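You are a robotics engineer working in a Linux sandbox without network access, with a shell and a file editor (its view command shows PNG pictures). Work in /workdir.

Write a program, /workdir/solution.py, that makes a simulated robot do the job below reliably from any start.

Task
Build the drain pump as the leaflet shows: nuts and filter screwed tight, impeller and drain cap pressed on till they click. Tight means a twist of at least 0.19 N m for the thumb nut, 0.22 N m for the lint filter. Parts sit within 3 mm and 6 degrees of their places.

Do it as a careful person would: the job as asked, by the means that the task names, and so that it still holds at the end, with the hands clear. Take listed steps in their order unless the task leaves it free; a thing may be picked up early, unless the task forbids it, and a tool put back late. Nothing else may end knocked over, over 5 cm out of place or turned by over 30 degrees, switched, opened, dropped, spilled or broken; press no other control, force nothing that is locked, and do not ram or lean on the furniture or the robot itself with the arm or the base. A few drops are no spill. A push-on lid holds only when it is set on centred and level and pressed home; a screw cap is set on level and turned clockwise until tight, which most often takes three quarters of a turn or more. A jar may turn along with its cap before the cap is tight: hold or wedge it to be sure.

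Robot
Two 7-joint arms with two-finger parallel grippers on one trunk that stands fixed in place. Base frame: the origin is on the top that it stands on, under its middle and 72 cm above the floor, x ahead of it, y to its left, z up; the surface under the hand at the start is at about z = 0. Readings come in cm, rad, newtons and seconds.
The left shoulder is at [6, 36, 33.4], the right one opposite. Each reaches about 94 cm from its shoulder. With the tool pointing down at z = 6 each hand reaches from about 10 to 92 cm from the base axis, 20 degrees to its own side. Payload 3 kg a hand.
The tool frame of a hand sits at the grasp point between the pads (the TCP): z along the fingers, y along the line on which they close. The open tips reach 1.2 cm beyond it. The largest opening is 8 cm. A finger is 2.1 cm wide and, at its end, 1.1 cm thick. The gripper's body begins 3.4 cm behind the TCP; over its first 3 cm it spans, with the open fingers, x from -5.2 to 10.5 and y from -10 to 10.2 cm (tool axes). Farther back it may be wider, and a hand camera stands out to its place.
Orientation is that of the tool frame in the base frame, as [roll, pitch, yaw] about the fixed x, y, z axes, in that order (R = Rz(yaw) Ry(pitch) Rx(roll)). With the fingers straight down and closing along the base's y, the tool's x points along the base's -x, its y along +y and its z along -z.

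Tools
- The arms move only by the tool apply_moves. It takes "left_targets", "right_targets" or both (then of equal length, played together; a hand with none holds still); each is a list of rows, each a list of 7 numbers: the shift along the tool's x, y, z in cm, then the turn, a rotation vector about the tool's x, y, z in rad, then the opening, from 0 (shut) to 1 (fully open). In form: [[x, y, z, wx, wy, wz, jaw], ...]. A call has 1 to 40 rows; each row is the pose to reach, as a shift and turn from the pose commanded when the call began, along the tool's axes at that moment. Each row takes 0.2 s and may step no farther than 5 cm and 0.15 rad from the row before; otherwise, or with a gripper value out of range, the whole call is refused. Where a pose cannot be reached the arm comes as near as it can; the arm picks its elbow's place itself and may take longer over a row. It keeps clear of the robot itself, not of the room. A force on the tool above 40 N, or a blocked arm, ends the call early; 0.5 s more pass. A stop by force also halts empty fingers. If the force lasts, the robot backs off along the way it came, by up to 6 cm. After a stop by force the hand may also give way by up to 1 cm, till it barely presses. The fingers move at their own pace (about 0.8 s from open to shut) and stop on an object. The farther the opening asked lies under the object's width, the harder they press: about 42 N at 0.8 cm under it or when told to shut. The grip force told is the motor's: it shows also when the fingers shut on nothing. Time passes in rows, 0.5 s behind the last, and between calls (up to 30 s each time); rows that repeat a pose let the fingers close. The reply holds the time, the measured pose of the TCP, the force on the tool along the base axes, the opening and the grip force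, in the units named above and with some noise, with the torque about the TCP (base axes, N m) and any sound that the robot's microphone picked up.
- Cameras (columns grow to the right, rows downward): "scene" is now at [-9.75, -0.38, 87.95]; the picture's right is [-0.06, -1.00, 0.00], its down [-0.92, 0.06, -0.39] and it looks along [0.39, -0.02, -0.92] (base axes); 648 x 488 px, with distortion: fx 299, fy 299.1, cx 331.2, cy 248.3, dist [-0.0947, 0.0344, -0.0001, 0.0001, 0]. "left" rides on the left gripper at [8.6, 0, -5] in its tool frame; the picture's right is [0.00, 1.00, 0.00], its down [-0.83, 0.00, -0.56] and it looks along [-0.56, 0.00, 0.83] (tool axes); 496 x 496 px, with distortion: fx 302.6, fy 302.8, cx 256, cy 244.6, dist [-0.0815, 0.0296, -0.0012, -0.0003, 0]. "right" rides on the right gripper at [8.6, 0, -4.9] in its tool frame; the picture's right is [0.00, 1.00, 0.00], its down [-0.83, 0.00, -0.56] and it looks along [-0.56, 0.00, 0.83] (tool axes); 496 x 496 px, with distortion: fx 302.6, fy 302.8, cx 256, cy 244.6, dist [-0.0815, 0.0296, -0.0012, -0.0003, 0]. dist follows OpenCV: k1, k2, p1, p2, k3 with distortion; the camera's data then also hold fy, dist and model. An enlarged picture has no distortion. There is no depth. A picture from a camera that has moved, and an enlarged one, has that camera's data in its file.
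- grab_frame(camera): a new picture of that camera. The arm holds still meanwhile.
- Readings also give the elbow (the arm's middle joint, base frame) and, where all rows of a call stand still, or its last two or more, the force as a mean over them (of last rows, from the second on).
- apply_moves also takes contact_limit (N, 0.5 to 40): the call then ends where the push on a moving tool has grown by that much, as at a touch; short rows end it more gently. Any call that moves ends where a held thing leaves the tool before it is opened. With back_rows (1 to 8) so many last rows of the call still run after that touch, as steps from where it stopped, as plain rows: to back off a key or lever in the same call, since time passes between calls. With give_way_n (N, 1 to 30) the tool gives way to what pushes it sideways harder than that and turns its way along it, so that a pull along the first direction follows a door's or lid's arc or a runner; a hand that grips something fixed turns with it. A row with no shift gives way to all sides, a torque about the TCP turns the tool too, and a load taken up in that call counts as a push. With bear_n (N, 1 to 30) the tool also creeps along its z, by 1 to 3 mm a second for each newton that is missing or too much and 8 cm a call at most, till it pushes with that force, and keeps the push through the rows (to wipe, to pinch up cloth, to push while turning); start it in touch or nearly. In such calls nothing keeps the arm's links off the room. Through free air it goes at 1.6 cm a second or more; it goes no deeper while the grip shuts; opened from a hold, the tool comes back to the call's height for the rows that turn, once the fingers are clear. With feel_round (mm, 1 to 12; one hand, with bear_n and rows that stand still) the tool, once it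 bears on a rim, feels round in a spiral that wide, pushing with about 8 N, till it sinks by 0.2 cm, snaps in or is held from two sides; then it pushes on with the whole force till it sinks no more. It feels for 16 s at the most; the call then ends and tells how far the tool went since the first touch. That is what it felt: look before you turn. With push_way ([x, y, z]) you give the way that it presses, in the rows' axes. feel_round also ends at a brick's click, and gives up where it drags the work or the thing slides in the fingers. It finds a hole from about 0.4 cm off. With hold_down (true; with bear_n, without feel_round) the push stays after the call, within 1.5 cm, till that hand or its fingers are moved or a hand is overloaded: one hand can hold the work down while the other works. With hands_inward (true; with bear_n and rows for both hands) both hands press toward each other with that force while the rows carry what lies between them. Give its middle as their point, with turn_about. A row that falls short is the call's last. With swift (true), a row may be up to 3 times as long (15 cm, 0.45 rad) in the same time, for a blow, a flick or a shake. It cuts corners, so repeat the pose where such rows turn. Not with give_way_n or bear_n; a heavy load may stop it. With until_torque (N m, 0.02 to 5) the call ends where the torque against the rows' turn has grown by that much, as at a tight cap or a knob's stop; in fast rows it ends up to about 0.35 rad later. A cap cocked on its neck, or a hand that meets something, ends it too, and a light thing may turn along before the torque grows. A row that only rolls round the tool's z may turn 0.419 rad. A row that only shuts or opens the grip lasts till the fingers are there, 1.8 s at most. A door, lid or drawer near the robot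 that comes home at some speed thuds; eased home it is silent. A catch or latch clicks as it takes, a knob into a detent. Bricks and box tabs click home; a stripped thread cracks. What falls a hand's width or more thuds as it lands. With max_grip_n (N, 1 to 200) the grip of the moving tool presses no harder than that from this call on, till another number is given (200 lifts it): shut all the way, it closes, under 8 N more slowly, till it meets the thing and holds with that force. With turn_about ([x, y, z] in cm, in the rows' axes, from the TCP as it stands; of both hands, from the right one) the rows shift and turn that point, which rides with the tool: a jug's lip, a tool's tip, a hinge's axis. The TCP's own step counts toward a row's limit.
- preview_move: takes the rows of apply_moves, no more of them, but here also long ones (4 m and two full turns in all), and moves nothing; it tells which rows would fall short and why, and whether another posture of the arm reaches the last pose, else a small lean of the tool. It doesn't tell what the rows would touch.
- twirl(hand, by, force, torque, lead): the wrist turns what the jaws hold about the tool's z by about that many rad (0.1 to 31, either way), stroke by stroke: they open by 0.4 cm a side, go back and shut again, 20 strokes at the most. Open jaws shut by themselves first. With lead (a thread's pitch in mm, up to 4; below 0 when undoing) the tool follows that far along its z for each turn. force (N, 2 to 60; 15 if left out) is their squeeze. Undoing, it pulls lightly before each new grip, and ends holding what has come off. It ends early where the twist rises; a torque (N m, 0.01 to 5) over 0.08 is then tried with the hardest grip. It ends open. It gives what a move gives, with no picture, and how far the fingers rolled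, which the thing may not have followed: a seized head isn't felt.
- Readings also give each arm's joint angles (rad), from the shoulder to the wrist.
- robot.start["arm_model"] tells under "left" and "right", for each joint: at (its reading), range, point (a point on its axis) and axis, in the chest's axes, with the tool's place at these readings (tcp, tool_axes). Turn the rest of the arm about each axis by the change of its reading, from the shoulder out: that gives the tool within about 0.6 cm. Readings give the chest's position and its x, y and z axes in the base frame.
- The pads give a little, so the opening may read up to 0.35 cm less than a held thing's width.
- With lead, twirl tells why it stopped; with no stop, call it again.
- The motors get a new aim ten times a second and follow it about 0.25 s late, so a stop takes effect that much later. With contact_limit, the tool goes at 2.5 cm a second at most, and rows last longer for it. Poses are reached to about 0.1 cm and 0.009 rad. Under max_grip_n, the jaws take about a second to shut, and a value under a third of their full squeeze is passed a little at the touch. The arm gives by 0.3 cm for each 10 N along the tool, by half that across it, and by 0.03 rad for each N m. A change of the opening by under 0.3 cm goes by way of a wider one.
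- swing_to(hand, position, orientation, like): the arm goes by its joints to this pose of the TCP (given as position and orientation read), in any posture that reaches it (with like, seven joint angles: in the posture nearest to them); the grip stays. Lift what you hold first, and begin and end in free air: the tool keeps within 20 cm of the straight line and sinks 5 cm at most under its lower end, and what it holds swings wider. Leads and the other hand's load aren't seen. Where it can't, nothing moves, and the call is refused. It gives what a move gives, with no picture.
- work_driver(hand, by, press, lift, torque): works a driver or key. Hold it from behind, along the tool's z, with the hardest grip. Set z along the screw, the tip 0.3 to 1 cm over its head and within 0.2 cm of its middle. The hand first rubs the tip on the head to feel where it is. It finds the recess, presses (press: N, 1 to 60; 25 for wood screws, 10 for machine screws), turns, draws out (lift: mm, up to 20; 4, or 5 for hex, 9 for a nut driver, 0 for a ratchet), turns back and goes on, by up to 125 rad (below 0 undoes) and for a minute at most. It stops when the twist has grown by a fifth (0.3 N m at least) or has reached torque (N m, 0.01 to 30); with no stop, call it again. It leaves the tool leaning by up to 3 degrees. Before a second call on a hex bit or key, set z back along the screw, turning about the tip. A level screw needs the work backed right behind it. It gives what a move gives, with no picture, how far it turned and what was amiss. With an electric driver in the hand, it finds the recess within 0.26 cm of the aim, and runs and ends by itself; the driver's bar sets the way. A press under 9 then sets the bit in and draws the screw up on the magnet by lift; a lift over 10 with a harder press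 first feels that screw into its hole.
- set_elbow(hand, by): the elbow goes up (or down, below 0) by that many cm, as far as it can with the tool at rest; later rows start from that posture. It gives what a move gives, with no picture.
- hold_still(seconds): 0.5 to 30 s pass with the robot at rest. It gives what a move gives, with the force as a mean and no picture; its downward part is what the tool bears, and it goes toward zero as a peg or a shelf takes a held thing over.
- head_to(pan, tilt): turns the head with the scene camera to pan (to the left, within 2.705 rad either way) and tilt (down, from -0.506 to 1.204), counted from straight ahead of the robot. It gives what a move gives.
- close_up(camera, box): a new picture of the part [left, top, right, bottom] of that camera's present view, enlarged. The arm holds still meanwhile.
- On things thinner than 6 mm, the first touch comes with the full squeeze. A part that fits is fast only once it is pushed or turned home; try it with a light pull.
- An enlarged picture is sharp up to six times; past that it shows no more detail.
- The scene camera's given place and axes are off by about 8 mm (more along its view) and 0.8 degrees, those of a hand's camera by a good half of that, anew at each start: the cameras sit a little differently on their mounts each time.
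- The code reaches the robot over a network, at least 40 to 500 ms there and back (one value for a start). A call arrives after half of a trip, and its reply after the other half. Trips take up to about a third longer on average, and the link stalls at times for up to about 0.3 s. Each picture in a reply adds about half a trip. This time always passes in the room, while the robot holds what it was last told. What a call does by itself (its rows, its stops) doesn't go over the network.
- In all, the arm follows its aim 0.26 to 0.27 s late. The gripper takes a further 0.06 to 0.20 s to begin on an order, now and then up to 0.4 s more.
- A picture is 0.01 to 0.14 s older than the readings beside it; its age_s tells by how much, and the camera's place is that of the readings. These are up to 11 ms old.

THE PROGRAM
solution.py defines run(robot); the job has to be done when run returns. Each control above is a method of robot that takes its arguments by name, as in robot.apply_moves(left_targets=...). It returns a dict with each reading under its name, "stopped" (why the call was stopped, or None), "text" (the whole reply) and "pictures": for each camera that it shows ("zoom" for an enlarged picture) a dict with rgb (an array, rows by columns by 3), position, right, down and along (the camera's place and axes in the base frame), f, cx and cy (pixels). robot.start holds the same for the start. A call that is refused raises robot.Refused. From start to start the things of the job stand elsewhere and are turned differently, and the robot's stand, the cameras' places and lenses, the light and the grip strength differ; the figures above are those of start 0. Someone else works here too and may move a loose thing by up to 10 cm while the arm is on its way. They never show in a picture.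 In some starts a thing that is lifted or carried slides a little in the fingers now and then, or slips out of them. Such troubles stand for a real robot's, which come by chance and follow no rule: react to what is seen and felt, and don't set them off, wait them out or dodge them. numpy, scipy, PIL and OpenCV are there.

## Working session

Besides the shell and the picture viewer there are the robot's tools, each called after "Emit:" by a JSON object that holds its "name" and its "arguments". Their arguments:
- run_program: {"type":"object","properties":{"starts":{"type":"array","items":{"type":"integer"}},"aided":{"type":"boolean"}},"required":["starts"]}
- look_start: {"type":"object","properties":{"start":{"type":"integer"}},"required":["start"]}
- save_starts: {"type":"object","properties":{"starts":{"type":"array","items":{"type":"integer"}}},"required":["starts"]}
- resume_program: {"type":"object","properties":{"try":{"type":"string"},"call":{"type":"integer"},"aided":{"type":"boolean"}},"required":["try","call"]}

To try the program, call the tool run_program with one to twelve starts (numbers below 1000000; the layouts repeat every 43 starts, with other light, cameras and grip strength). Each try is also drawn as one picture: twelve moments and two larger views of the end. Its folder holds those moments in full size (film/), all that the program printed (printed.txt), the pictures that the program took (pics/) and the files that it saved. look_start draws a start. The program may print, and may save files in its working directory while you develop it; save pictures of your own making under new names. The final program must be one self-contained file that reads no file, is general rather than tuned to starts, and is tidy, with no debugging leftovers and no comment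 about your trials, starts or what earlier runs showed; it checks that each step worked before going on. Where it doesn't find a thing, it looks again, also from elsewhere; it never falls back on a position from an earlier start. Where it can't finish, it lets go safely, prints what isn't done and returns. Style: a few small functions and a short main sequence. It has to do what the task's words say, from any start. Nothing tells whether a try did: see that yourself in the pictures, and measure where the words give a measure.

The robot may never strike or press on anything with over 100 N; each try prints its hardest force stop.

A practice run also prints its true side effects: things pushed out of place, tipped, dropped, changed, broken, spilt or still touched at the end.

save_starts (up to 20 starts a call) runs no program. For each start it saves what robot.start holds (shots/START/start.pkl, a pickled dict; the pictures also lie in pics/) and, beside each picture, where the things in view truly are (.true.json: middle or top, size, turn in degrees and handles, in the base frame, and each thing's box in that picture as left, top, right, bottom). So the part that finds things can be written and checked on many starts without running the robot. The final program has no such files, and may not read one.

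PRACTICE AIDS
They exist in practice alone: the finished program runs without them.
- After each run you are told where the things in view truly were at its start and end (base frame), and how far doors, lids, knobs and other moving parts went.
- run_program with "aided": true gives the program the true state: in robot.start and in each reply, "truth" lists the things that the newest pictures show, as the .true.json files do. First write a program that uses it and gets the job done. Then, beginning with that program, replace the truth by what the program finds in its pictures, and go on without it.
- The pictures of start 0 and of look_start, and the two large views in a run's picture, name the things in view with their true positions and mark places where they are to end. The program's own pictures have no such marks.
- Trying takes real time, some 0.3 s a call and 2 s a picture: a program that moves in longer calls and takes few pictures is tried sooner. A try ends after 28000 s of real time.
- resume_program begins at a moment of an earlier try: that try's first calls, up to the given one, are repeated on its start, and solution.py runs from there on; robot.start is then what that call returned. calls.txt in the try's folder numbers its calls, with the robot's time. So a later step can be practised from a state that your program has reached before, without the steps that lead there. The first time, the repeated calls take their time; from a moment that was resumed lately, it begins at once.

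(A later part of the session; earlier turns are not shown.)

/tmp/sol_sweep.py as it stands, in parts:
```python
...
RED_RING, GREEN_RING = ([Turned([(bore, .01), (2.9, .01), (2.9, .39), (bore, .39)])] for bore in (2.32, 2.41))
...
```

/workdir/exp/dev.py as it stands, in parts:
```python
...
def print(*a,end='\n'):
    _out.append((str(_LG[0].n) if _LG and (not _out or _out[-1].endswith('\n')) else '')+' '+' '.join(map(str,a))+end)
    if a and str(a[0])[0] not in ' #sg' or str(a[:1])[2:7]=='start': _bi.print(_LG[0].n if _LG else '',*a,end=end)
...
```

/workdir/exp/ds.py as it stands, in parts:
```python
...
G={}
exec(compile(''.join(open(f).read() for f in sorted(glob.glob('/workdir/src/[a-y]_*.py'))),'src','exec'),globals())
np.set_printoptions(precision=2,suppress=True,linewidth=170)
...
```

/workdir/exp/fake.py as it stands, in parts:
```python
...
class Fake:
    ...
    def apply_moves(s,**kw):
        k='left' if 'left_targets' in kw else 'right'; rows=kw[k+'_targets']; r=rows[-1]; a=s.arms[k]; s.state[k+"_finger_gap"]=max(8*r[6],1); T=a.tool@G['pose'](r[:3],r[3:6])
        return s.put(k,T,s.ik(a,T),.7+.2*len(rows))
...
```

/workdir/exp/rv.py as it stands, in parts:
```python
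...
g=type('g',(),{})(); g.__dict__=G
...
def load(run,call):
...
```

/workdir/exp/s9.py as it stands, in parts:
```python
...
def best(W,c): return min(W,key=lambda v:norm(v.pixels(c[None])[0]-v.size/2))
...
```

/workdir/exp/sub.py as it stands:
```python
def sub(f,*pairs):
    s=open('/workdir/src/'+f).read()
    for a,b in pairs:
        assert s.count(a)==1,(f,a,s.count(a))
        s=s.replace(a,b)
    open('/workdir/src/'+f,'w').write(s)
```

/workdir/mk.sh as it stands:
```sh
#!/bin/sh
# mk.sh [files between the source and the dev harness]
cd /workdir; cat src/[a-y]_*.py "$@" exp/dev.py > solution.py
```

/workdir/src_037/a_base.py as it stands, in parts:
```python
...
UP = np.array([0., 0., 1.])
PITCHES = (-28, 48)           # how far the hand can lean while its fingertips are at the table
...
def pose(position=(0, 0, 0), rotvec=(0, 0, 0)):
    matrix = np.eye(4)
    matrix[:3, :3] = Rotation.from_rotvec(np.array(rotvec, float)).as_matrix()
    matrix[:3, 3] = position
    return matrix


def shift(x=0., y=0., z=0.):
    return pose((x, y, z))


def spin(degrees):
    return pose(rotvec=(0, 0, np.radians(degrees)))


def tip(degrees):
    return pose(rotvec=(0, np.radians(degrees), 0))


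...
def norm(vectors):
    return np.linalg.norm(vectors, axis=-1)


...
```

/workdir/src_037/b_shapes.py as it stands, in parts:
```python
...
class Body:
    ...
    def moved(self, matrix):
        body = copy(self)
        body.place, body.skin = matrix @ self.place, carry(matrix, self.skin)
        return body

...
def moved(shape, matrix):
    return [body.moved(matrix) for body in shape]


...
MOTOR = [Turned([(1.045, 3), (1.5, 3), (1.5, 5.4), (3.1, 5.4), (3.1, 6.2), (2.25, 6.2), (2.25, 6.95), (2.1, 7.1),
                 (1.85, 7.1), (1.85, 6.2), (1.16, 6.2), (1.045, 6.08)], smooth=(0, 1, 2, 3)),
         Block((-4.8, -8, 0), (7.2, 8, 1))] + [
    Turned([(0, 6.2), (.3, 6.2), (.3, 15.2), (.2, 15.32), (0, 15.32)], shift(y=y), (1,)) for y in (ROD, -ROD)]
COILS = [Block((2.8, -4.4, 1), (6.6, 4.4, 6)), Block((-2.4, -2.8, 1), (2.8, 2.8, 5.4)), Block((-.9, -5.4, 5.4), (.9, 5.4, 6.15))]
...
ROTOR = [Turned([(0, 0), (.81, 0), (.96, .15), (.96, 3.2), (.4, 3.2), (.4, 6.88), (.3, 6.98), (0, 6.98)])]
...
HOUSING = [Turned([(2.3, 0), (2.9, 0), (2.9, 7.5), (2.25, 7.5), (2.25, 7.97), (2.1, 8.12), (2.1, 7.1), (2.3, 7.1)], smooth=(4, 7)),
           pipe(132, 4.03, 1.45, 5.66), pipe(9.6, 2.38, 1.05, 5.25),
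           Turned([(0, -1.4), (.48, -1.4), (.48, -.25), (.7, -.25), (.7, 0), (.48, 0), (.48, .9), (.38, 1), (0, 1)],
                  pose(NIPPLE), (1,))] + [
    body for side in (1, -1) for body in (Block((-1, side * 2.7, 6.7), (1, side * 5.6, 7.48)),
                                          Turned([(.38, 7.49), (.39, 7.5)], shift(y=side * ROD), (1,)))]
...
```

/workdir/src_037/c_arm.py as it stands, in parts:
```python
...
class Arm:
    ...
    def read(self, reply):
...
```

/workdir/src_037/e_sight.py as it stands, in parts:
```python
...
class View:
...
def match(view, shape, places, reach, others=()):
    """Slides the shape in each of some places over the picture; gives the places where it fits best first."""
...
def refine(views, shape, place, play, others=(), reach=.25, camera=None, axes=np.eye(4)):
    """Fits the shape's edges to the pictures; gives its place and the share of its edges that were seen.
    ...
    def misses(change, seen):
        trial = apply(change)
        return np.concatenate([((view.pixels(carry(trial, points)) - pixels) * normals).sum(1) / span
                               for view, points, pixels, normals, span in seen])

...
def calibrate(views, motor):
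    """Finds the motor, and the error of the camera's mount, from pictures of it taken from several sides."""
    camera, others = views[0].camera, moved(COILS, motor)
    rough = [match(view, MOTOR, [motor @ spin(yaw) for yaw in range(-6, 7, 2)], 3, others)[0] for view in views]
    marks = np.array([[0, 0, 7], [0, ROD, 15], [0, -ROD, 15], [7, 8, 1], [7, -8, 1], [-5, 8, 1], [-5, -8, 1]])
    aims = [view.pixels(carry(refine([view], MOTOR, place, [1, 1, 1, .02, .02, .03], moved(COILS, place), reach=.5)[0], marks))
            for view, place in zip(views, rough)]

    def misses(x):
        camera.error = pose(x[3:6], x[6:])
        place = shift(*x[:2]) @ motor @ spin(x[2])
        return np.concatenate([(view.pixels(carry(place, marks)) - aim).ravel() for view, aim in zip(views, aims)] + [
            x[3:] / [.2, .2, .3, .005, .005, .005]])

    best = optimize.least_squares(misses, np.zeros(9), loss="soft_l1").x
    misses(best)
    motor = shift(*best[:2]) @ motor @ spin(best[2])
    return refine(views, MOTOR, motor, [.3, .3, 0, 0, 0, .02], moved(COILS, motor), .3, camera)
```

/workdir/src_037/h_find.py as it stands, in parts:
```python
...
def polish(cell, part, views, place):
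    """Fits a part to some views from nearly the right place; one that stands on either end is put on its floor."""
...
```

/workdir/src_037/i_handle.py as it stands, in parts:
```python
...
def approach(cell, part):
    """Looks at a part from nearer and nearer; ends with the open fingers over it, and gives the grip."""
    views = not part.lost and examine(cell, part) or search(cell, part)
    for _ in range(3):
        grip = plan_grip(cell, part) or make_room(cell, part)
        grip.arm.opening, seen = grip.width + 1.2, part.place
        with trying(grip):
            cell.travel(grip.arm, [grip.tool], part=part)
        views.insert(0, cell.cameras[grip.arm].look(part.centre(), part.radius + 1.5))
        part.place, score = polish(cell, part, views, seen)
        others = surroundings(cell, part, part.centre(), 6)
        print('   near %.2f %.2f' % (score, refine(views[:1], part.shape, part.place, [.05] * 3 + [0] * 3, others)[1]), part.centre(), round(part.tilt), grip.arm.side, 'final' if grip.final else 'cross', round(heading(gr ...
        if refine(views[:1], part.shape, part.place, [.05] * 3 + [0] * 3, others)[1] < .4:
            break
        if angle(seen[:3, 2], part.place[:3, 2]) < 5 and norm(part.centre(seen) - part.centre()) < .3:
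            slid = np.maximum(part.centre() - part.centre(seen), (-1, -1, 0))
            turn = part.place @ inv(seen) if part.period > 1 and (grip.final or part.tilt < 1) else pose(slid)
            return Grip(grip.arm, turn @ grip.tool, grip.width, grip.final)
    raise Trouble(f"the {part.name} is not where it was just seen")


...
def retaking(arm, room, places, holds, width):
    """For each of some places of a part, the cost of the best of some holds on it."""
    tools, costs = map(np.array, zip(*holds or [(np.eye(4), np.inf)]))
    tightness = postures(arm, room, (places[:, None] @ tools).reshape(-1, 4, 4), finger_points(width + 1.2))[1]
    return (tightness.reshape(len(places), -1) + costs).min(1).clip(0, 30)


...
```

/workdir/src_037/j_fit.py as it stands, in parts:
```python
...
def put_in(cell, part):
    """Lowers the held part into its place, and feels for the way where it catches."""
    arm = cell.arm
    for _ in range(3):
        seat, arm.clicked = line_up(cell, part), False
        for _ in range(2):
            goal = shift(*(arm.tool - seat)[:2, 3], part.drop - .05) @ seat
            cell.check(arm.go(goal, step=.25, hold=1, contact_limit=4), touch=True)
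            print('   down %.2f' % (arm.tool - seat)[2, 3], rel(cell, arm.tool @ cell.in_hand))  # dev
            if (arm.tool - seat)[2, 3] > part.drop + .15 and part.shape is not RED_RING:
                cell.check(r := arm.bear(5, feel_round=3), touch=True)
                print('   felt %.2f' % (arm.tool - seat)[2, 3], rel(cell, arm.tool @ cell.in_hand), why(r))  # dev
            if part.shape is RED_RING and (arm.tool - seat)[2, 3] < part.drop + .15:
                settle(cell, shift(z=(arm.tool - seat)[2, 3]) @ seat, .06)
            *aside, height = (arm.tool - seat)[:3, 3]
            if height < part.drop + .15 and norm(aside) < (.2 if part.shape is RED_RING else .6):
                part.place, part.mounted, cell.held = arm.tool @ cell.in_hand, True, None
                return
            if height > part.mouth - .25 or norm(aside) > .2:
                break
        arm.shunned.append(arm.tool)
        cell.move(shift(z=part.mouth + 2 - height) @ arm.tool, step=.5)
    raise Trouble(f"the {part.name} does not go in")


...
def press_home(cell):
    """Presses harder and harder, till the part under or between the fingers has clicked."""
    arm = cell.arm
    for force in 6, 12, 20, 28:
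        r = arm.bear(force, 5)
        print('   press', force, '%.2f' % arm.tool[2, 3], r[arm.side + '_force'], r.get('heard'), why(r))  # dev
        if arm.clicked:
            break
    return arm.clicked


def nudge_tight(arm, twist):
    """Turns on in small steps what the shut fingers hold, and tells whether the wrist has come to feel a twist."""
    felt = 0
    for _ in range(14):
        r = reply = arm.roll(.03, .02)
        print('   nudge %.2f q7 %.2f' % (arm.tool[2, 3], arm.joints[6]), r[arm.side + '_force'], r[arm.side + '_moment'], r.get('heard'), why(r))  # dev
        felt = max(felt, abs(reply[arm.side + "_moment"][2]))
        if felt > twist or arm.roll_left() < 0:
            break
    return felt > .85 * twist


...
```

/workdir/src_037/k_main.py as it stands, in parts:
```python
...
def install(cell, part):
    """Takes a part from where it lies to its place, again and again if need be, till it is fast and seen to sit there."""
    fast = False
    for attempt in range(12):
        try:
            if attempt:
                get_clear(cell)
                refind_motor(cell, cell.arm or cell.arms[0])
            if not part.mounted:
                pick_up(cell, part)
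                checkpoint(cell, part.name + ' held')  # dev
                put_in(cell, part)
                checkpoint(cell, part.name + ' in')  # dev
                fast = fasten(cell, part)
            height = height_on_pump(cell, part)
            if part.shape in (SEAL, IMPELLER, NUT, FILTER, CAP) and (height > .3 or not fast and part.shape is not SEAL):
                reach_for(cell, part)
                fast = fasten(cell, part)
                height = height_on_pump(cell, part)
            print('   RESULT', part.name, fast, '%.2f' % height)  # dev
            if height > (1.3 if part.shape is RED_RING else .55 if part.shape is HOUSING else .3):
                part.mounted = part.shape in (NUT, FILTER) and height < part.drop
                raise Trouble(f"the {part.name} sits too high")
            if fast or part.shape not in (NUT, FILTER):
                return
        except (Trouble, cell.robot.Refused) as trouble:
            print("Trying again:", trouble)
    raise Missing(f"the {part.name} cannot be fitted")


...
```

```bash
cd /workdir; cat > /tmp/ed.py <<'EOF'
exec(open('/workdir/exp/sub.py').read())
sub('e_sight.py',('''    best = optimize.least_squares(misses, np.zeros(9), loss="soft_l1").x
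    misses(best)
    motor = shift(*best[:2]) @ motor @ spin(best[2])
    return refine(views, MOTOR, motor, [.3, .3, 0, 0, 0, .02], moved(COILS, motor), .3, camera)
''','''    best = optimize.least_squares(misses, np.zeros(9), loss="soft_l1").x
    motor, fits = shift(*best[:2]) @ motor @ spin(best[2]), []
    for down, along in product((0, .15, -.15), (0, .4, -.4)):       # edges that lie close together allow false fits
        camera.error = pose(best[3:6], best[6:]) @ shift(0, down, along)
        fits.append((*refine(views, MOTOR, motor, [.3, .3, 0, 0, 0, .02], moved(COILS, motor), .3, camera), camera.error))
    motor, score, camera.error = max(fits, key=lambda fit: fit[1])
    return motor, score
'''))
sub('j_fit.py',('''            if height < part.drop + .15 and norm(aside) < (.2 if part.shape is RED_RING else .6):
''','''            if height < max(part.drop + .15, .3) and norm(aside) < (.2 if part.shape is RED_RING else .6):
'''))
sub('k_main.py',('''.55 if part.shape is HOUSING else .3''','''.55 if part.shape in (ROTOR, HOUSING) else .3'''))
EOF
python3 /tmp/ed.py; ./mk.sh; cat > exp/cal2.py <<'EOF'
exec(open('/workdir/exp/rv.py').read())
runs=sorted(glob.glob('/workdir/runs/03[367]_start*'))[int(sys.argv[1])::2]
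for d in runs:
    run=d.split('/')[-1]
    if not os.path.exists(d+'/out.txt'): continue
    lines=[l.split() for l in open(d+'/out.txt') if ' calib ' in l]
    cell,view=load(run,int(lines[-1][0])+3)
    L=view.log
    for l in lines:
        n=int(l[0]); pics=[i+1 for i,e in enumerate(L[:n]) if e[0]=='close_up'][-3:]
        views=[view(c) for c in pics]; cam=views[0].camera; logged=cam.error.copy(); out=[]
        for k in range(3):
            rng=np.random.default_rng(k); cam.error=np.eye(4)
            t=time.time(); motor,score=g.calibrate(views,g.shift(*rng.normal(0,.5,2))@cell.motor@g.spin(rng.normal(0,1))); t=time.time()-t
            out.append('%.2f %s'%(score,(cam.error-logged)[:3,3]))
        print(run,l[2],l[3],' '.join(out),'%.1fs'%t,flush=True)
EOF
(OMP_NUM_THREADS=1 python3 exp/cal2.py 0 > /tmp/c0.txt 2>&1 & OMP_NUM_THREADS=1 python3 exp/cal2.py 1 > /tmp/c1.txt 2>&1; wait); cat /tmp/c0.txt /tmp/c1.txt
```

```text
033_start136 left 0.53 0.53 [ 0.04 -0.01  0.07] 0.53 [ 0.04 -0.01  0.07] 0.53 [ 0.04 -0.01  0.06] 5.1s
033_start136 right 0.57 0.57 [ 0.01  0.01 -0.02] 0.57 [ 0.01  0.   -0.  ] 0.57 [ 0.01  0.01 -0.02] 4.8s
033_start141 right 0.63 0.62 [-0.01  0.    0.03] 0.62 [0.   0.   0.03] 0.62 [-0.01  0.01  0.03] 5.0s
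033_start141 left 0.66 0.66 [-0.01  0.    0.  ] 0.66 [-0. -0.  0.] 0.66 [-0.01  0.    0.  ] 4.9s
033_start143 right 0.66 0.66 [-0.03  0.02 -0.01] 0.66 [-0.03  0.02 -0.02] 0.66 [-0.03  0.02 -0.01] 5.1s
033_start143 left 0.69 0.69 [0. 0. 0.] 0.69 [-0. -0.  0.] 0.69 [-0.  0.  0.] 4.7s
033_start146 right 0.69 0.68 [-0.01 -0.    0.03] 0.68 [-0.02 -0.    0.03] 0.68 [-0.02 -0.    0.03] 4.9s
033_start146 left 0.62 0.62 [ 0.01 -0.   -0.  ] 0.62 [-0.01  0.    0.  ] 0.62 [-0.  0. -0.] 4.6s
036_start28 right 0.59 0.59 [-0.06  0.02  0.01] 0.59 [-0.05  0.02  0.01] 0.59 [-0.06  0.02  0.01] 4.5s
036_start28 left 0.60 0.60 [-0.02  0.01  0.03] 0.60 [-0.01  0.01  0.03] 0.60 [-0.02  0.02  0.03] 4.8s
036_start30 right 0.69 0.69 [-0.02 -0.01  0.  ] 0.69 [-0.02 -0.01  0.  ] 0.69 [-0.01 -0.01  0.  ] 4.6s
036_start30 left 0.65 0.65 [-0.01 -0.    0.  ] 0.65 [-0. -0.  0.] 0.65 [-0.01  0.    0.  ] 4.7s
036_start32 left 0.65 0.65 [ 0.   -0.    0.04] 0.64 [ 0.01 -0.    0.04] 0.64 [ 0.02 -0.01  0.04] 4.5s
036_start32 right 0.62 0.62 [-0.02  0.   -0.  ] 0.62 [ 0.01 -0.   -0.  ] 0.62 [ 0.01 -0.   -0.  ] 4.7s
036_start34 right 0.75 0.73 [-0.   -0.   -0.05] 0.73 [-0.    0.   -0.05] 0.73 [-0.   -0.   -0.05] 4.7s
036_start34 left 0.65 0.66 [ 0.01 -0.   -0.  ] 0.66 [ 0.01 -0.01 -0.01] 0.66 [ 0. -0.  0.] 4.8s
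037_start182 left 0.55 0.62 [-0.   -0.16  0.18] 0.62 [ 0.01 -0.16  0.19] 0.62 [ 0.01 -0.16  0.18] 4.9s
037_start182 right 0.68 0.68 [-0. -0.  0.] 0.68 [-0.  0.  0.] 0.68 [ 0. -0.  0.] 4.7s
037_start20 right 0.53 0.53 [0. 0. 0.] 0.53 [-0.  0.  0.] 0.53 [-0.01  0.    0.  ] 5.0s
037_start20 left 0.65 0.65 [-0. -0. -0.] 0.65 [ 0. -0.  0.] 0.65 [ 0. -0.  0.] 4.4s
037_start22 right 0.59 0.59 [-0.02 -0.   -0.01] 0.59 [-0. -0. -0.] 0.60 [-0.  0. -0.] 4.6s
037_start22 left 0.59 0.59 [ 0. -0.  0.] 0.60 [-0. -0.  0.] 0.60 [0. 0. 0.] 4.9s
037_start24 right 0.66 0.66 [ 0. -0. -0.] 0.66 [ 0. -0.  0.] 0.66 [ 0.    0.   -0.01] 4.5s
037_start24 left 0.60 0.60 [ 0. -0. -0.] 0.60 [ 0. -0. -0.] 0.60 [0. 0. 0.] 4.6s
033_start139 left 0.55 0.55 [0.01 0.   0.02] 0.55 [-0.03 -0.    0.05] 0.55 [-0.01 -0.    0.05] 5.0s
033_start139 right 0.66 0.66 [ 0.  0. -0.] 0.66 [ 0.  0. -0.] 0.66 [ 0. -0.  0.] 4.8s
033_start142 right 0.53 0.53 [-0.    0.01 -0.01] 0.53 [-0.01  0.01 -0.01] 0.53 [-0.01  0.01 -0.  ] 5.1s
033_start142 left 0.70 0.70 [ 0.    0.01 -0.  ] 0.70 [-0.    0.01 -0.  ] 0.70 [0.   0.01 0.  ] 4.6s
033_start145 right 0.67 0.67 [-0.01 -0.   -0.02] 0.67 [-0.01 -0.   -0.02] 0.67 [-0.01 -0.   -0.02] 4.8s
033_start145 left 0.58 0.58 [-0.  0. -0.] 0.58 [-0. -0.  0.] 0.58 [-0.  0.  0.] 4.8s
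033_start147 right 0.67 0.65 [-0.   -0.01  0.03] 0.65 [-0.01 -0.01  0.03] 0.65 [-0.   -0.01  0.03] 4.6s
033_start147 left 0.58 0.58 [-0.02  0.    0.  ] 0.58 [-0.01  0.    0.  ] 0.58 [-0.01  0.    0.  ] 4.8s
036_start29 right 0.60 0.60 [-0.02  0.01 -0.  ] 0.60 [-0.02  0.01 -0.  ] 0.60 [-0.02  0.01 -0.  ] 4.9s
036_start29 left 0.62 0.62 [-0.  0.  0.] 0.62 [ 0. -0.  0.] 0.62 [-0.  0.  0.] 4.7s
036_start31 right 0.61 0.61 [ 0.01  0.01 -0.02] 0.61 [ 0.    0.02 -0.02] 0.61 [ 0.01  0.01 -0.02] 4.9s
036_start31 left 0.60 0.60 [0.01 0.01 0.01] 0.60 [ 0.03 -0.   -0.  ] 0.60 [-0.02  0.01  0.01] 4.5s
036_start33 right 0.71 0.70 [-0.03  0.01 -0.02] 0.71 [-0.03  0.01 -0.02] 0.70 [-0.03  0.01 -0.02] 4.8s
036_start33 left 0.58 0.59 [-0.  0.  0.] 0.59 [-0.    0.    0.01] 0.59 [ 0.   -0.01 -0.01] 4.9s
036_start35 right 0.71 0.69 [ 0.01  0.   -0.06] 0.70 [ 0.01  0.   -0.06] 0.69 [ 0.01  0.   -0.06] 4.7s
036_start35 left 0.73 0.73 [-0.  0.  0.] 0.73 [ 0.  0. -0.] 0.73 [ 0.  0. -0.] 5.0s
037_start184 right 0.65 0.65 [-0.01 -0.    0.  ] 0.65 [-0.  0.  0.] 0.65 [-0.01  0.    0.  ] 4.7s
037_start184 left 0.67 0.67 [ 0. -0.  0.] 0.67 [ 0.  0. -0.] 0.67 [ 0.  0. -0.] 4.9s
037_start21 right 0.68 0.68 [ 0.04 -0.   -0.  ] 0.68 [ 0.03 -0.   -0.  ] 0.68 [ 0.05 -0.   -0.  ] 5.0s
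037_start21 left 0.63 0.63 [ 0. -0. -0.] 0.63 [-0. -0. -0.] 0.63 [ 0. -0.  0.] 4.6s
037_start23 right 0.56 0.56 [-0.01 -0.   -0.  ] 0.56 [-0.01  0.   -0.  ] 0.56 [ 0.  0. -0.] 4.8s
037_start23 left 0.64 0.65 [0.01 0.   0.  ] 0.64 [ 0.01 -0.    0.  ] 0.64 [0. 0. 0.] 4.6s
037_start71 right 0.63 0.63 [ 0.01 -0.    0.  ] 0.63 [ 0.01 -0.    0.  ] 0.63 [ 0. -0.  0.] 4.4s
037_start71 left 0.63 0.63 [ 0. -0.  0.] 0.63 [-0.01  0.    0.  ] 0.63 [-0.01  0.   -0.  ] 4.8s
```

```bash
cd /workdir; cat > exp/final.py <<'EOF'
"""writes the final file: the source without its development lines"""
import glob,re,sys,ast
text=''.join(open(f).read() for f in sorted(glob.glob('/workdir/src/[a-y]_*.py')))
text=''.join(l for l in text.splitlines(True) if not l.rstrip().endswith('# dev'))
text=text.replace('r = reply = ','reply = ').replace('(r := ','(').replace('        r = arm.','        arm.')
text=re.sub(r'\n{2,}(# -{20})',r'\n\n\n\1',text).rstrip()+'\n'
tree=ast.parse(text)
names={n.id for n in ast.walk(tree) if isinstance(n,ast.Name) and isinstance(n.ctx,ast.Load)}|{n.attr for n in ast.walk(tree) if isinstance(n,ast.Attribute) and isinstance(n.ctx,ast.Load)}
for n in ast.walk(tree):
    if isinstance(n,(ast.FunctionDef,ast.ClassDef)) and n.name not in names and not n.name.startswith('__'): print('unused def',n.name)
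    if isinstance(n,ast.FunctionDef):
        used={m.id for m in ast.walk(n) if isinstance(m,ast.Name) and isinstance(m.ctx,ast.Load)}
        for m in ast.walk(n):
            if isinstance(m,ast.Name) and isinstance(m.ctx,ast.Store) and m.id not in used and m.id!='_': print('unused local',n.name,m.id)
            if isinstance(m,ast.arg) and m.arg not in used and m.arg!='self': print('unused arg',n.name,m.arg)
    if isinstance(n,ast.Attribute) and isinstance(n.ctx,ast.Store) and n.attr not in names: print('unused attr',n.attr)
for n in tree.body:
    if isinstance(n,ast.Assign):
        for m in ast.walk(n):
            if isinstance(m,ast.Name) and isinstance(m.ctx,ast.Store) and m.id not in names: print('unused global',m.id)
import builtins
defined={n.id for n in ast.walk(tree) if isinstance(n,ast.Name) and isinstance(n.ctx,ast.Store)}|{n.name for n in ast.walk(tree) if isinstance(n,(ast.FunctionDef,ast.ClassDef,ast.ExceptHandler))}|{n.arg for n in ast.walk(tree) if isinstance(n,ast.arg)}|{(a.asname or a.name) for n in ast.walk(tree) if isinstance(n,(ast.Import,ast.ImportFrom)) for a in n.names}|set(dir(builtins))
print('undefined',{n.id for n in ast.walk(tree) if isinstance(n,ast.Name)}-defined)
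print('lines',text.count('\n'),'longest',max(map(len,text.splitlines())),'over130',sum(len(l)>130 for l in text.splitlines()))
open(sys.argv[1],'w').write(text)
EOF
python3 exp/final.py /tmp/final.py; grep -n "print(" /tmp/final.py; awk 'length>130{print NR": "length}' /tmp/final.py; cat fk.sh; cat exp/fk2.py; cat exp/nolim.py
```

```text
unused local approach score
unused def run
unused arg edges eye
undefined set()
lines 1632 longest 142 over130 8
1090:            print("Cannot look there:", trouble)
1606:            print("Trying again:", trouble)
1618:            print("Cannot withdraw:", trouble)
1629:        print("The pump is built.")
1631:        print(f"Stopped: {trouble}.  Not done:", ", ".join(dict.fromkeys(part.name for part in steps)))
242: 131
322: 134
349: 131
662: 134
862: 138
1334: 132
1461: 142
1462: 132
#!/bin/sh
# fk.sh "layouts A" "layouts B"
cd /workdir; ./mk.sh exp/nolim.py; export OMP_NUM_THREADS=1
python3 exp/fk2.py $1 > /tmp/f1.txt 2>&1 &
python3 exp/fk2.py $2 > /tmp/f2.txt 2>&1; wait
cat /tmp/f1.txt /tmp/f2.txt | sed 's/^[0-9]* //' | uniq -c | cut -c1-200 | head -${3:-60}
"""planning sweep with a kinematic fake: python3 exp/fk2.py LAYOUT..."""
import sys; args=sys.argv[1:]; exec(open('/workdir/exp/fake.py').read().split("if __name__")[0])
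import os; os.makedirs('/tmp/fk',exist_ok=True)
g=type('g',(),{})(); g.__dict__=G; pose,shift,spin,tip=g.pose,g.shift,g.spin,g.tip
NAMES={'magnet rotor':'rotor','brass bearing':'bearing','shaft seal':'shaft seal','impeller':'impeller','red housing seal':'red seal','pump housing':'housing','thumb nut':'nut','green filter seal':'green seal','lint filter':'filter','drain cap':'drain cap'}
C=[]
def survey(cell):
    C[:]=[cell]
    for t in cell.robot._r.truth:
        c=np.array(t['centre'])
        if 'leaflet' in t['name']: cell.leaflet=shift(c[0]+1,c[1],0)@spin(t['yaw']+90)
        if 'red' in t['name']: cell.motor=cell.board=shift(c[0]-3,c[1]-21.5,1)
        for p in cell.parts:
            if p.lost and p.name.endswith(NAMES.get(t['name'],'?')):
                p.place=pose(c)@spin(t['yaw']+90)@tip(t['tilt'])@pose(-p.middle); p.lost=False
                if t['tilt']: p.place=shift(z=t['foot_top_z'][0]-g.carry(p.place,p.skin)[:,2].min())@p.place
                break
    for p in cell.parts:
        if not p.lost and 1<p.tilt<60:
            c=p.centre(); r=c-cell.motor[:3,3]; az=180 if r[0]<-10.5 else 0 if r[0]>14.8 and abs(r[1])<31 else 90*np.sign(r[1])
            p.place=pose(c)@spin(az)@tip(p.tilt)@pose(-p.middle)
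        if not p.lost and p.tilt>1: p.place=shift(z=-g.carry(p.place,p.skin)[:,2].min())@p.place
    return [cell.scene.look((33,0,0),9)]
def fall(part,floor):
    com=part.middle*(.55 if part.name=='rotor' else 1); V=part.skin-com; d=-part.place[2,:3].copy(); R=part.place[:3,:3].copy(); c=part.centre()
    for it in range(900):
        v=V[(V@d).argmax()]; grad=v-d*(v@d); e=g.unit(d-(.02 if it<600 else .002)*grad/max(g.norm(grad),.3))
        R=R@pose(rotvec=np.cross(e,d))[:3,:3]; d=e
    P=np.eye(4); P[:3,:3]=R
    if abs(R[2,2])>.999: P=spin(g.heading(R[:,0]))@pose(rotvec=(np.pi*(R[2,2]<0),0,0))
    if part.two_sided and R[2,2]<-.9: P=np.eye(4)
    P=shift(*(c-part.centre(P))[:2])@P
    return shift(z=floor-g.carry(P,part.skin)[:,2].min())@P
def settle_part(cell,part,*a):
    if getattr(part,'relaid',0):
        part.relaid=0; c=part.centre(); floor=float(cell.on_board(c[None])[0]>0)
        part.place=fall(part,floor)
    return part.place,1
_su=g.set_up
def set_up(cell,part,**k): _su(cell,part,**k); part.relaid=1
def search(cell,part): raise g.Missing('search '+part.name)
G.update(survey=survey,calibrate=lambda v,m:(m,1),note_parts=lambda *a:None,make_out=settle_part,polish=lambda c,p,v,P:(P,1),refine=lambda v,s,p,*a,**k:(p,1),set_up=set_up,search=search,
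  match=lambda v,s,ps,*a:list(ps),find_motor=lambda v,gs,*a,**k:(gs[len(gs)//2],1))
_take=g.take
def take(cell,part,grip): cell.robot._r.width=grip.width-.1; _take(cell,part,grip)
G['take']=take
_am=Fake.apply_moves
def am(s,**kw):
    r=_am(s,**kw); k='left' if 'left_targets' in kw else 'right'
    if kw[k+'_targets'][-1][6]==0: s.state[k+'_finger_gap']=r[k+'_finger_gap']=getattr(s,'width',0)
    if 'bear_n' in kw: r['heard']='snap'
    r[k+'_moment']=[0,0,1]
    if 'until_torque' in kw and np.random.rand()<.4: r['stopped']='torque'
    return r
Fake.apply_moves=am; Fake.twirl=lambda s,**k:dict(s.state,stopped='rose to the torque')
Fake.hold_still=lambda s,**k:dict(s.state,stopped=None,left_moment=[0,0,1],right_moment=[0,0,1])
for n in args:
    os.chdir('/workdir'); f=Fake(n); os.chdir('/tmp/fk'); G['_out'].clear(); G['_LG'].clear(); print('layout',n,flush=True); G['run'](f); os.rename('out.txt',f'out{n}.txt')
    print('  relays',[l.split('set up')[1].strip() for l in G['_out'] if 'set up' in l],flush=True)
LIMIT=9999
```

```bash
cd /workdir; for n in 242 322 349 662 862 1334 1461 1462; do sed -n ${n}p /tmp/final.py; done; cat exp/sub.py
```

```text
HOUSING = [Turned([(2.3, 0), (2.9, 0), (2.9, 7.5), (2.25, 7.5), (2.25, 7.97), (2.1, 8.12), (2.1, 7.1), (2.3, 7.1)], smooth=(4, 7)),
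        low, high = self.limits.T + np.outer([1, -1], [.08, .08, .08, .55, .08, .08, .25] if like is None else [0, 0, 0, .3, 0, 0, 0])
        return self.read(self.robot.apply_moves(**{self.side + "_targets": [[*row, self.opening / 8] for row in rows]}, **options))
SPRAWLS = ((113, 170), (73, 50), (68, -72), (68, 88), (63, 178), (79, 174), (115, 21), (119, -21), (142, -21), (90, -132), (43, -130))
            awkward = (np.maximum(abs(swivel), 2 * abs(joints[:, 2]) - 1) + .5 * (joints[:, 5] < .2) + 2 * (abs(joints[:, 4]) - 1).clip(0)
            costs = costs + retaking(arm, room, pose(spot + 1.5 * UP) @ turned, [(tip(sum(PITCHES) - 2 * pitch), 0)], part.girth[2])
        guesses = guesses[:1] + match(views[-1], part.shape, guesses, .2, others)[:4] + match(views[-1], part.shape, guesses, 1.5, others)[:4]
        fits = [refine(views[1::2], part.shape, guess, [.1, .1, .2, .05, .05, .3 * (part.period > 1)], others) for guess in guesses]
def sub(f,*pairs):
    s=open('/workdir/src/'+f).read()
    for a,b in pairs:
        assert s.count(a)==1,(f,a,s.count(a))
        s=s.replace(a,b)
    open('/workdir/src/'+f,'w').write(s)
```

```bash
cd /workdir; cat > /tmp/ed.py <<'EOF'
exec(open('/workdir/exp/sub.py').read())
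sub('b_shapes.py',('''(2.1, 7.1), (2.3, 7.1)], smooth=(4, 7)),''','''(2.1, 7.1), (2.3, 7.1)],
                  smooth=(4, 7)),'''))
sub('c_arm.py',('''        low, high = self.limits.T + np.outer([1, -1], [.08, .08, .08, .55, .08, .08, .25] if like is None else [0, 0, 0, .3, 0, 0, 0])
''','''        reserve = [.08, .08, .08, .55, .08, .08, .25] if like is None else [0, 0, 0, .3, 0, 0, 0]
        low, high = self.limits.T + np.outer([1, -1], reserve)
'''),('''        return self.read(self.robot.apply_moves(**{self.side + "_targets": [[*row, self.opening / 8] for row in rows]}, **options))
''','''        options[self.side + "_targets"] = [[*row, self.opening / 8] for row in rows]
        return self.read(self.robot.apply_moves(**options))
'''))
sub('f_parts.py',('''(119, -21), (142, -21), (90, -132), (43, -130))''','''(119, -21), (142, -21),
           (90, -132), (43, -130))'''))
sub('g_cell.py',('''            awkward = (np.maximum(abs(swivel), 2 * abs(joints[:, 2]) - 1) + .5 * (joints[:, 5] < .2) + 2 * (abs(joints[:, 4]) - 1).clip(0)
                       + .3 * (31 - reach).clip(0) + (25 - reach).clip(0) + .6 * (4 - gap).clip(0) + 4 * (1 - gap).clip(0))
''','''            twisted = np.maximum(abs(swivel), 2 * abs(joints[:, 2]) - 1) + 2 * (abs(joints[:, 4]) - 1).clip(0)
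            cramped = .3 * (31 - reach).clip(0) + (25 - reach).clip(0) + .6 * (4 - gap).clip(0) + 4 * (1 - gap).clip(0)
            awkward = twisted + cramped + .5 * (joints[:, 5] < .2)
'''))
sub('i_handle.py',('''            costs = costs + retaking(arm, room, pose(spot + 1.5 * UP) @ turned, [(tip(sum(PITCHES) - 2 * pitch), 0)], part.girth[2])
''','''            next_hold = tip(sum(PITCHES) - 2 * pitch)
            costs = costs + retaking(arm, room, pose(spot + 1.5 * UP) @ turned, [(next_hold, 0)], part.girth[2])
'''),('''        part.place, score = polish(cell, part, views, seen)
''','''        part.place = polish(cell, part, views, seen)[0]
'''),('''print('   near %.2f %.2f' % (score, refine(''','''print('   near %.2f' % (refine('''))
sub('j_fit.py',('''        guesses = guesses[:1] + match(views[-1], part.shape, guesses, .2, others)[:4] + match(views[-1], part.shape, guesses, 1.5, others)[:4]
        fits = [refine(views[1::2], part.shape, guess, [.1, .1, .2, .05, .05, .3 * (part.period > 1)], others) for guess in guesses]
''','''        guesses[1:] = [place for reach in (.2, 1.5) for place in match(views[-1], part.shape, guesses, reach, others)[:4]]
        play = [.1, .1, .2, .05, .05, .3 * (part.period > 1)]
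        fits = [refine(views[1::2], part.shape, guess, play, others) for guess in guesses]
'''))
EOF
python3 /tmp/ed.py; python3 exp/final.py /tmp/final.py; timeout 560 ./fk.sh "0" "7"
```

```text
unused def run
unused arg edges eye
undefined set()
lines 1639 longest 130 over130 0
      1 layout 0
      1 The pump is built.
      1 calls 543 clock 725.4148421651195 real 129 cpu 129
      1  relays ['[48.  28.   0.4] 0 -0.15', '[48.  30.   0.9] 0 -0.15', '[ 32.   -14.     2.15] 0 -0.15', '[ 34.   -16.     2.25] 52 -0.15', '[ 34.   -16.     2.26] 33 -0.15']
      1 layout 7
      2 !! row unreachable left [25.5  -3.   22.83] [[ 1.11 -0.18 -0.    2.57 -0.    0.75 -6.49]]
      2 !! row unreachable left [25.5  -3.   19.83] [[ 1.11 -0.11 -0.    2.59 -0.    0.66 -6.49]]
      1 The pump is built.
      1 calls 425 clock 543.3614876843515 real 67 cpu 67
      1  relays ['[ 34.   -22.     4.55] 0 -0.15']
```

```bash
cd /workdir; ls runs | awk -F'_start' '$1>=30{printf "%s:%d(L%d) ", $1,$2,$2%43} END{print ""}'; ./mk.sh; rm -rf src_038; cp -r src src_038
```

```text
030:43(L0) 030:44(L1) 030:46(L3) 030:47(L4) 030:52(L9) 030:53(L10) 030:57(L14) 030:62(L19) 031:50(L7) 032:105(L19) 032:86(L0) 032:89(L3) 032:90(L4) 032:93(L7) 032:95(L9) 032:96(L10) 032:98(L12) 033:136(L7) 033:139(L10) 033:141(L12) 033:142(L13) 033:143(L14) 033:145(L16) 033:146(L17) 033:147(L18) 034:44(L1) 035:20(L20) 035:21(L21) 035:22(L22) 035:23(L23) 035:24(L24) 035:25(L25) 035:26(L26) 035:27(L27) 036:28(L28) 036:29(L29) 036:30(L30) 036:31(L31) 036:32(L32) 036:33(L33) 036:34(L34) 036:35(L35) 037:182(L10) 037:184(L12) 037:20(L20) 037:21(L21) 037:22(L22) 037:23(L23) 037:24(L24) 037:71(L28) 
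```

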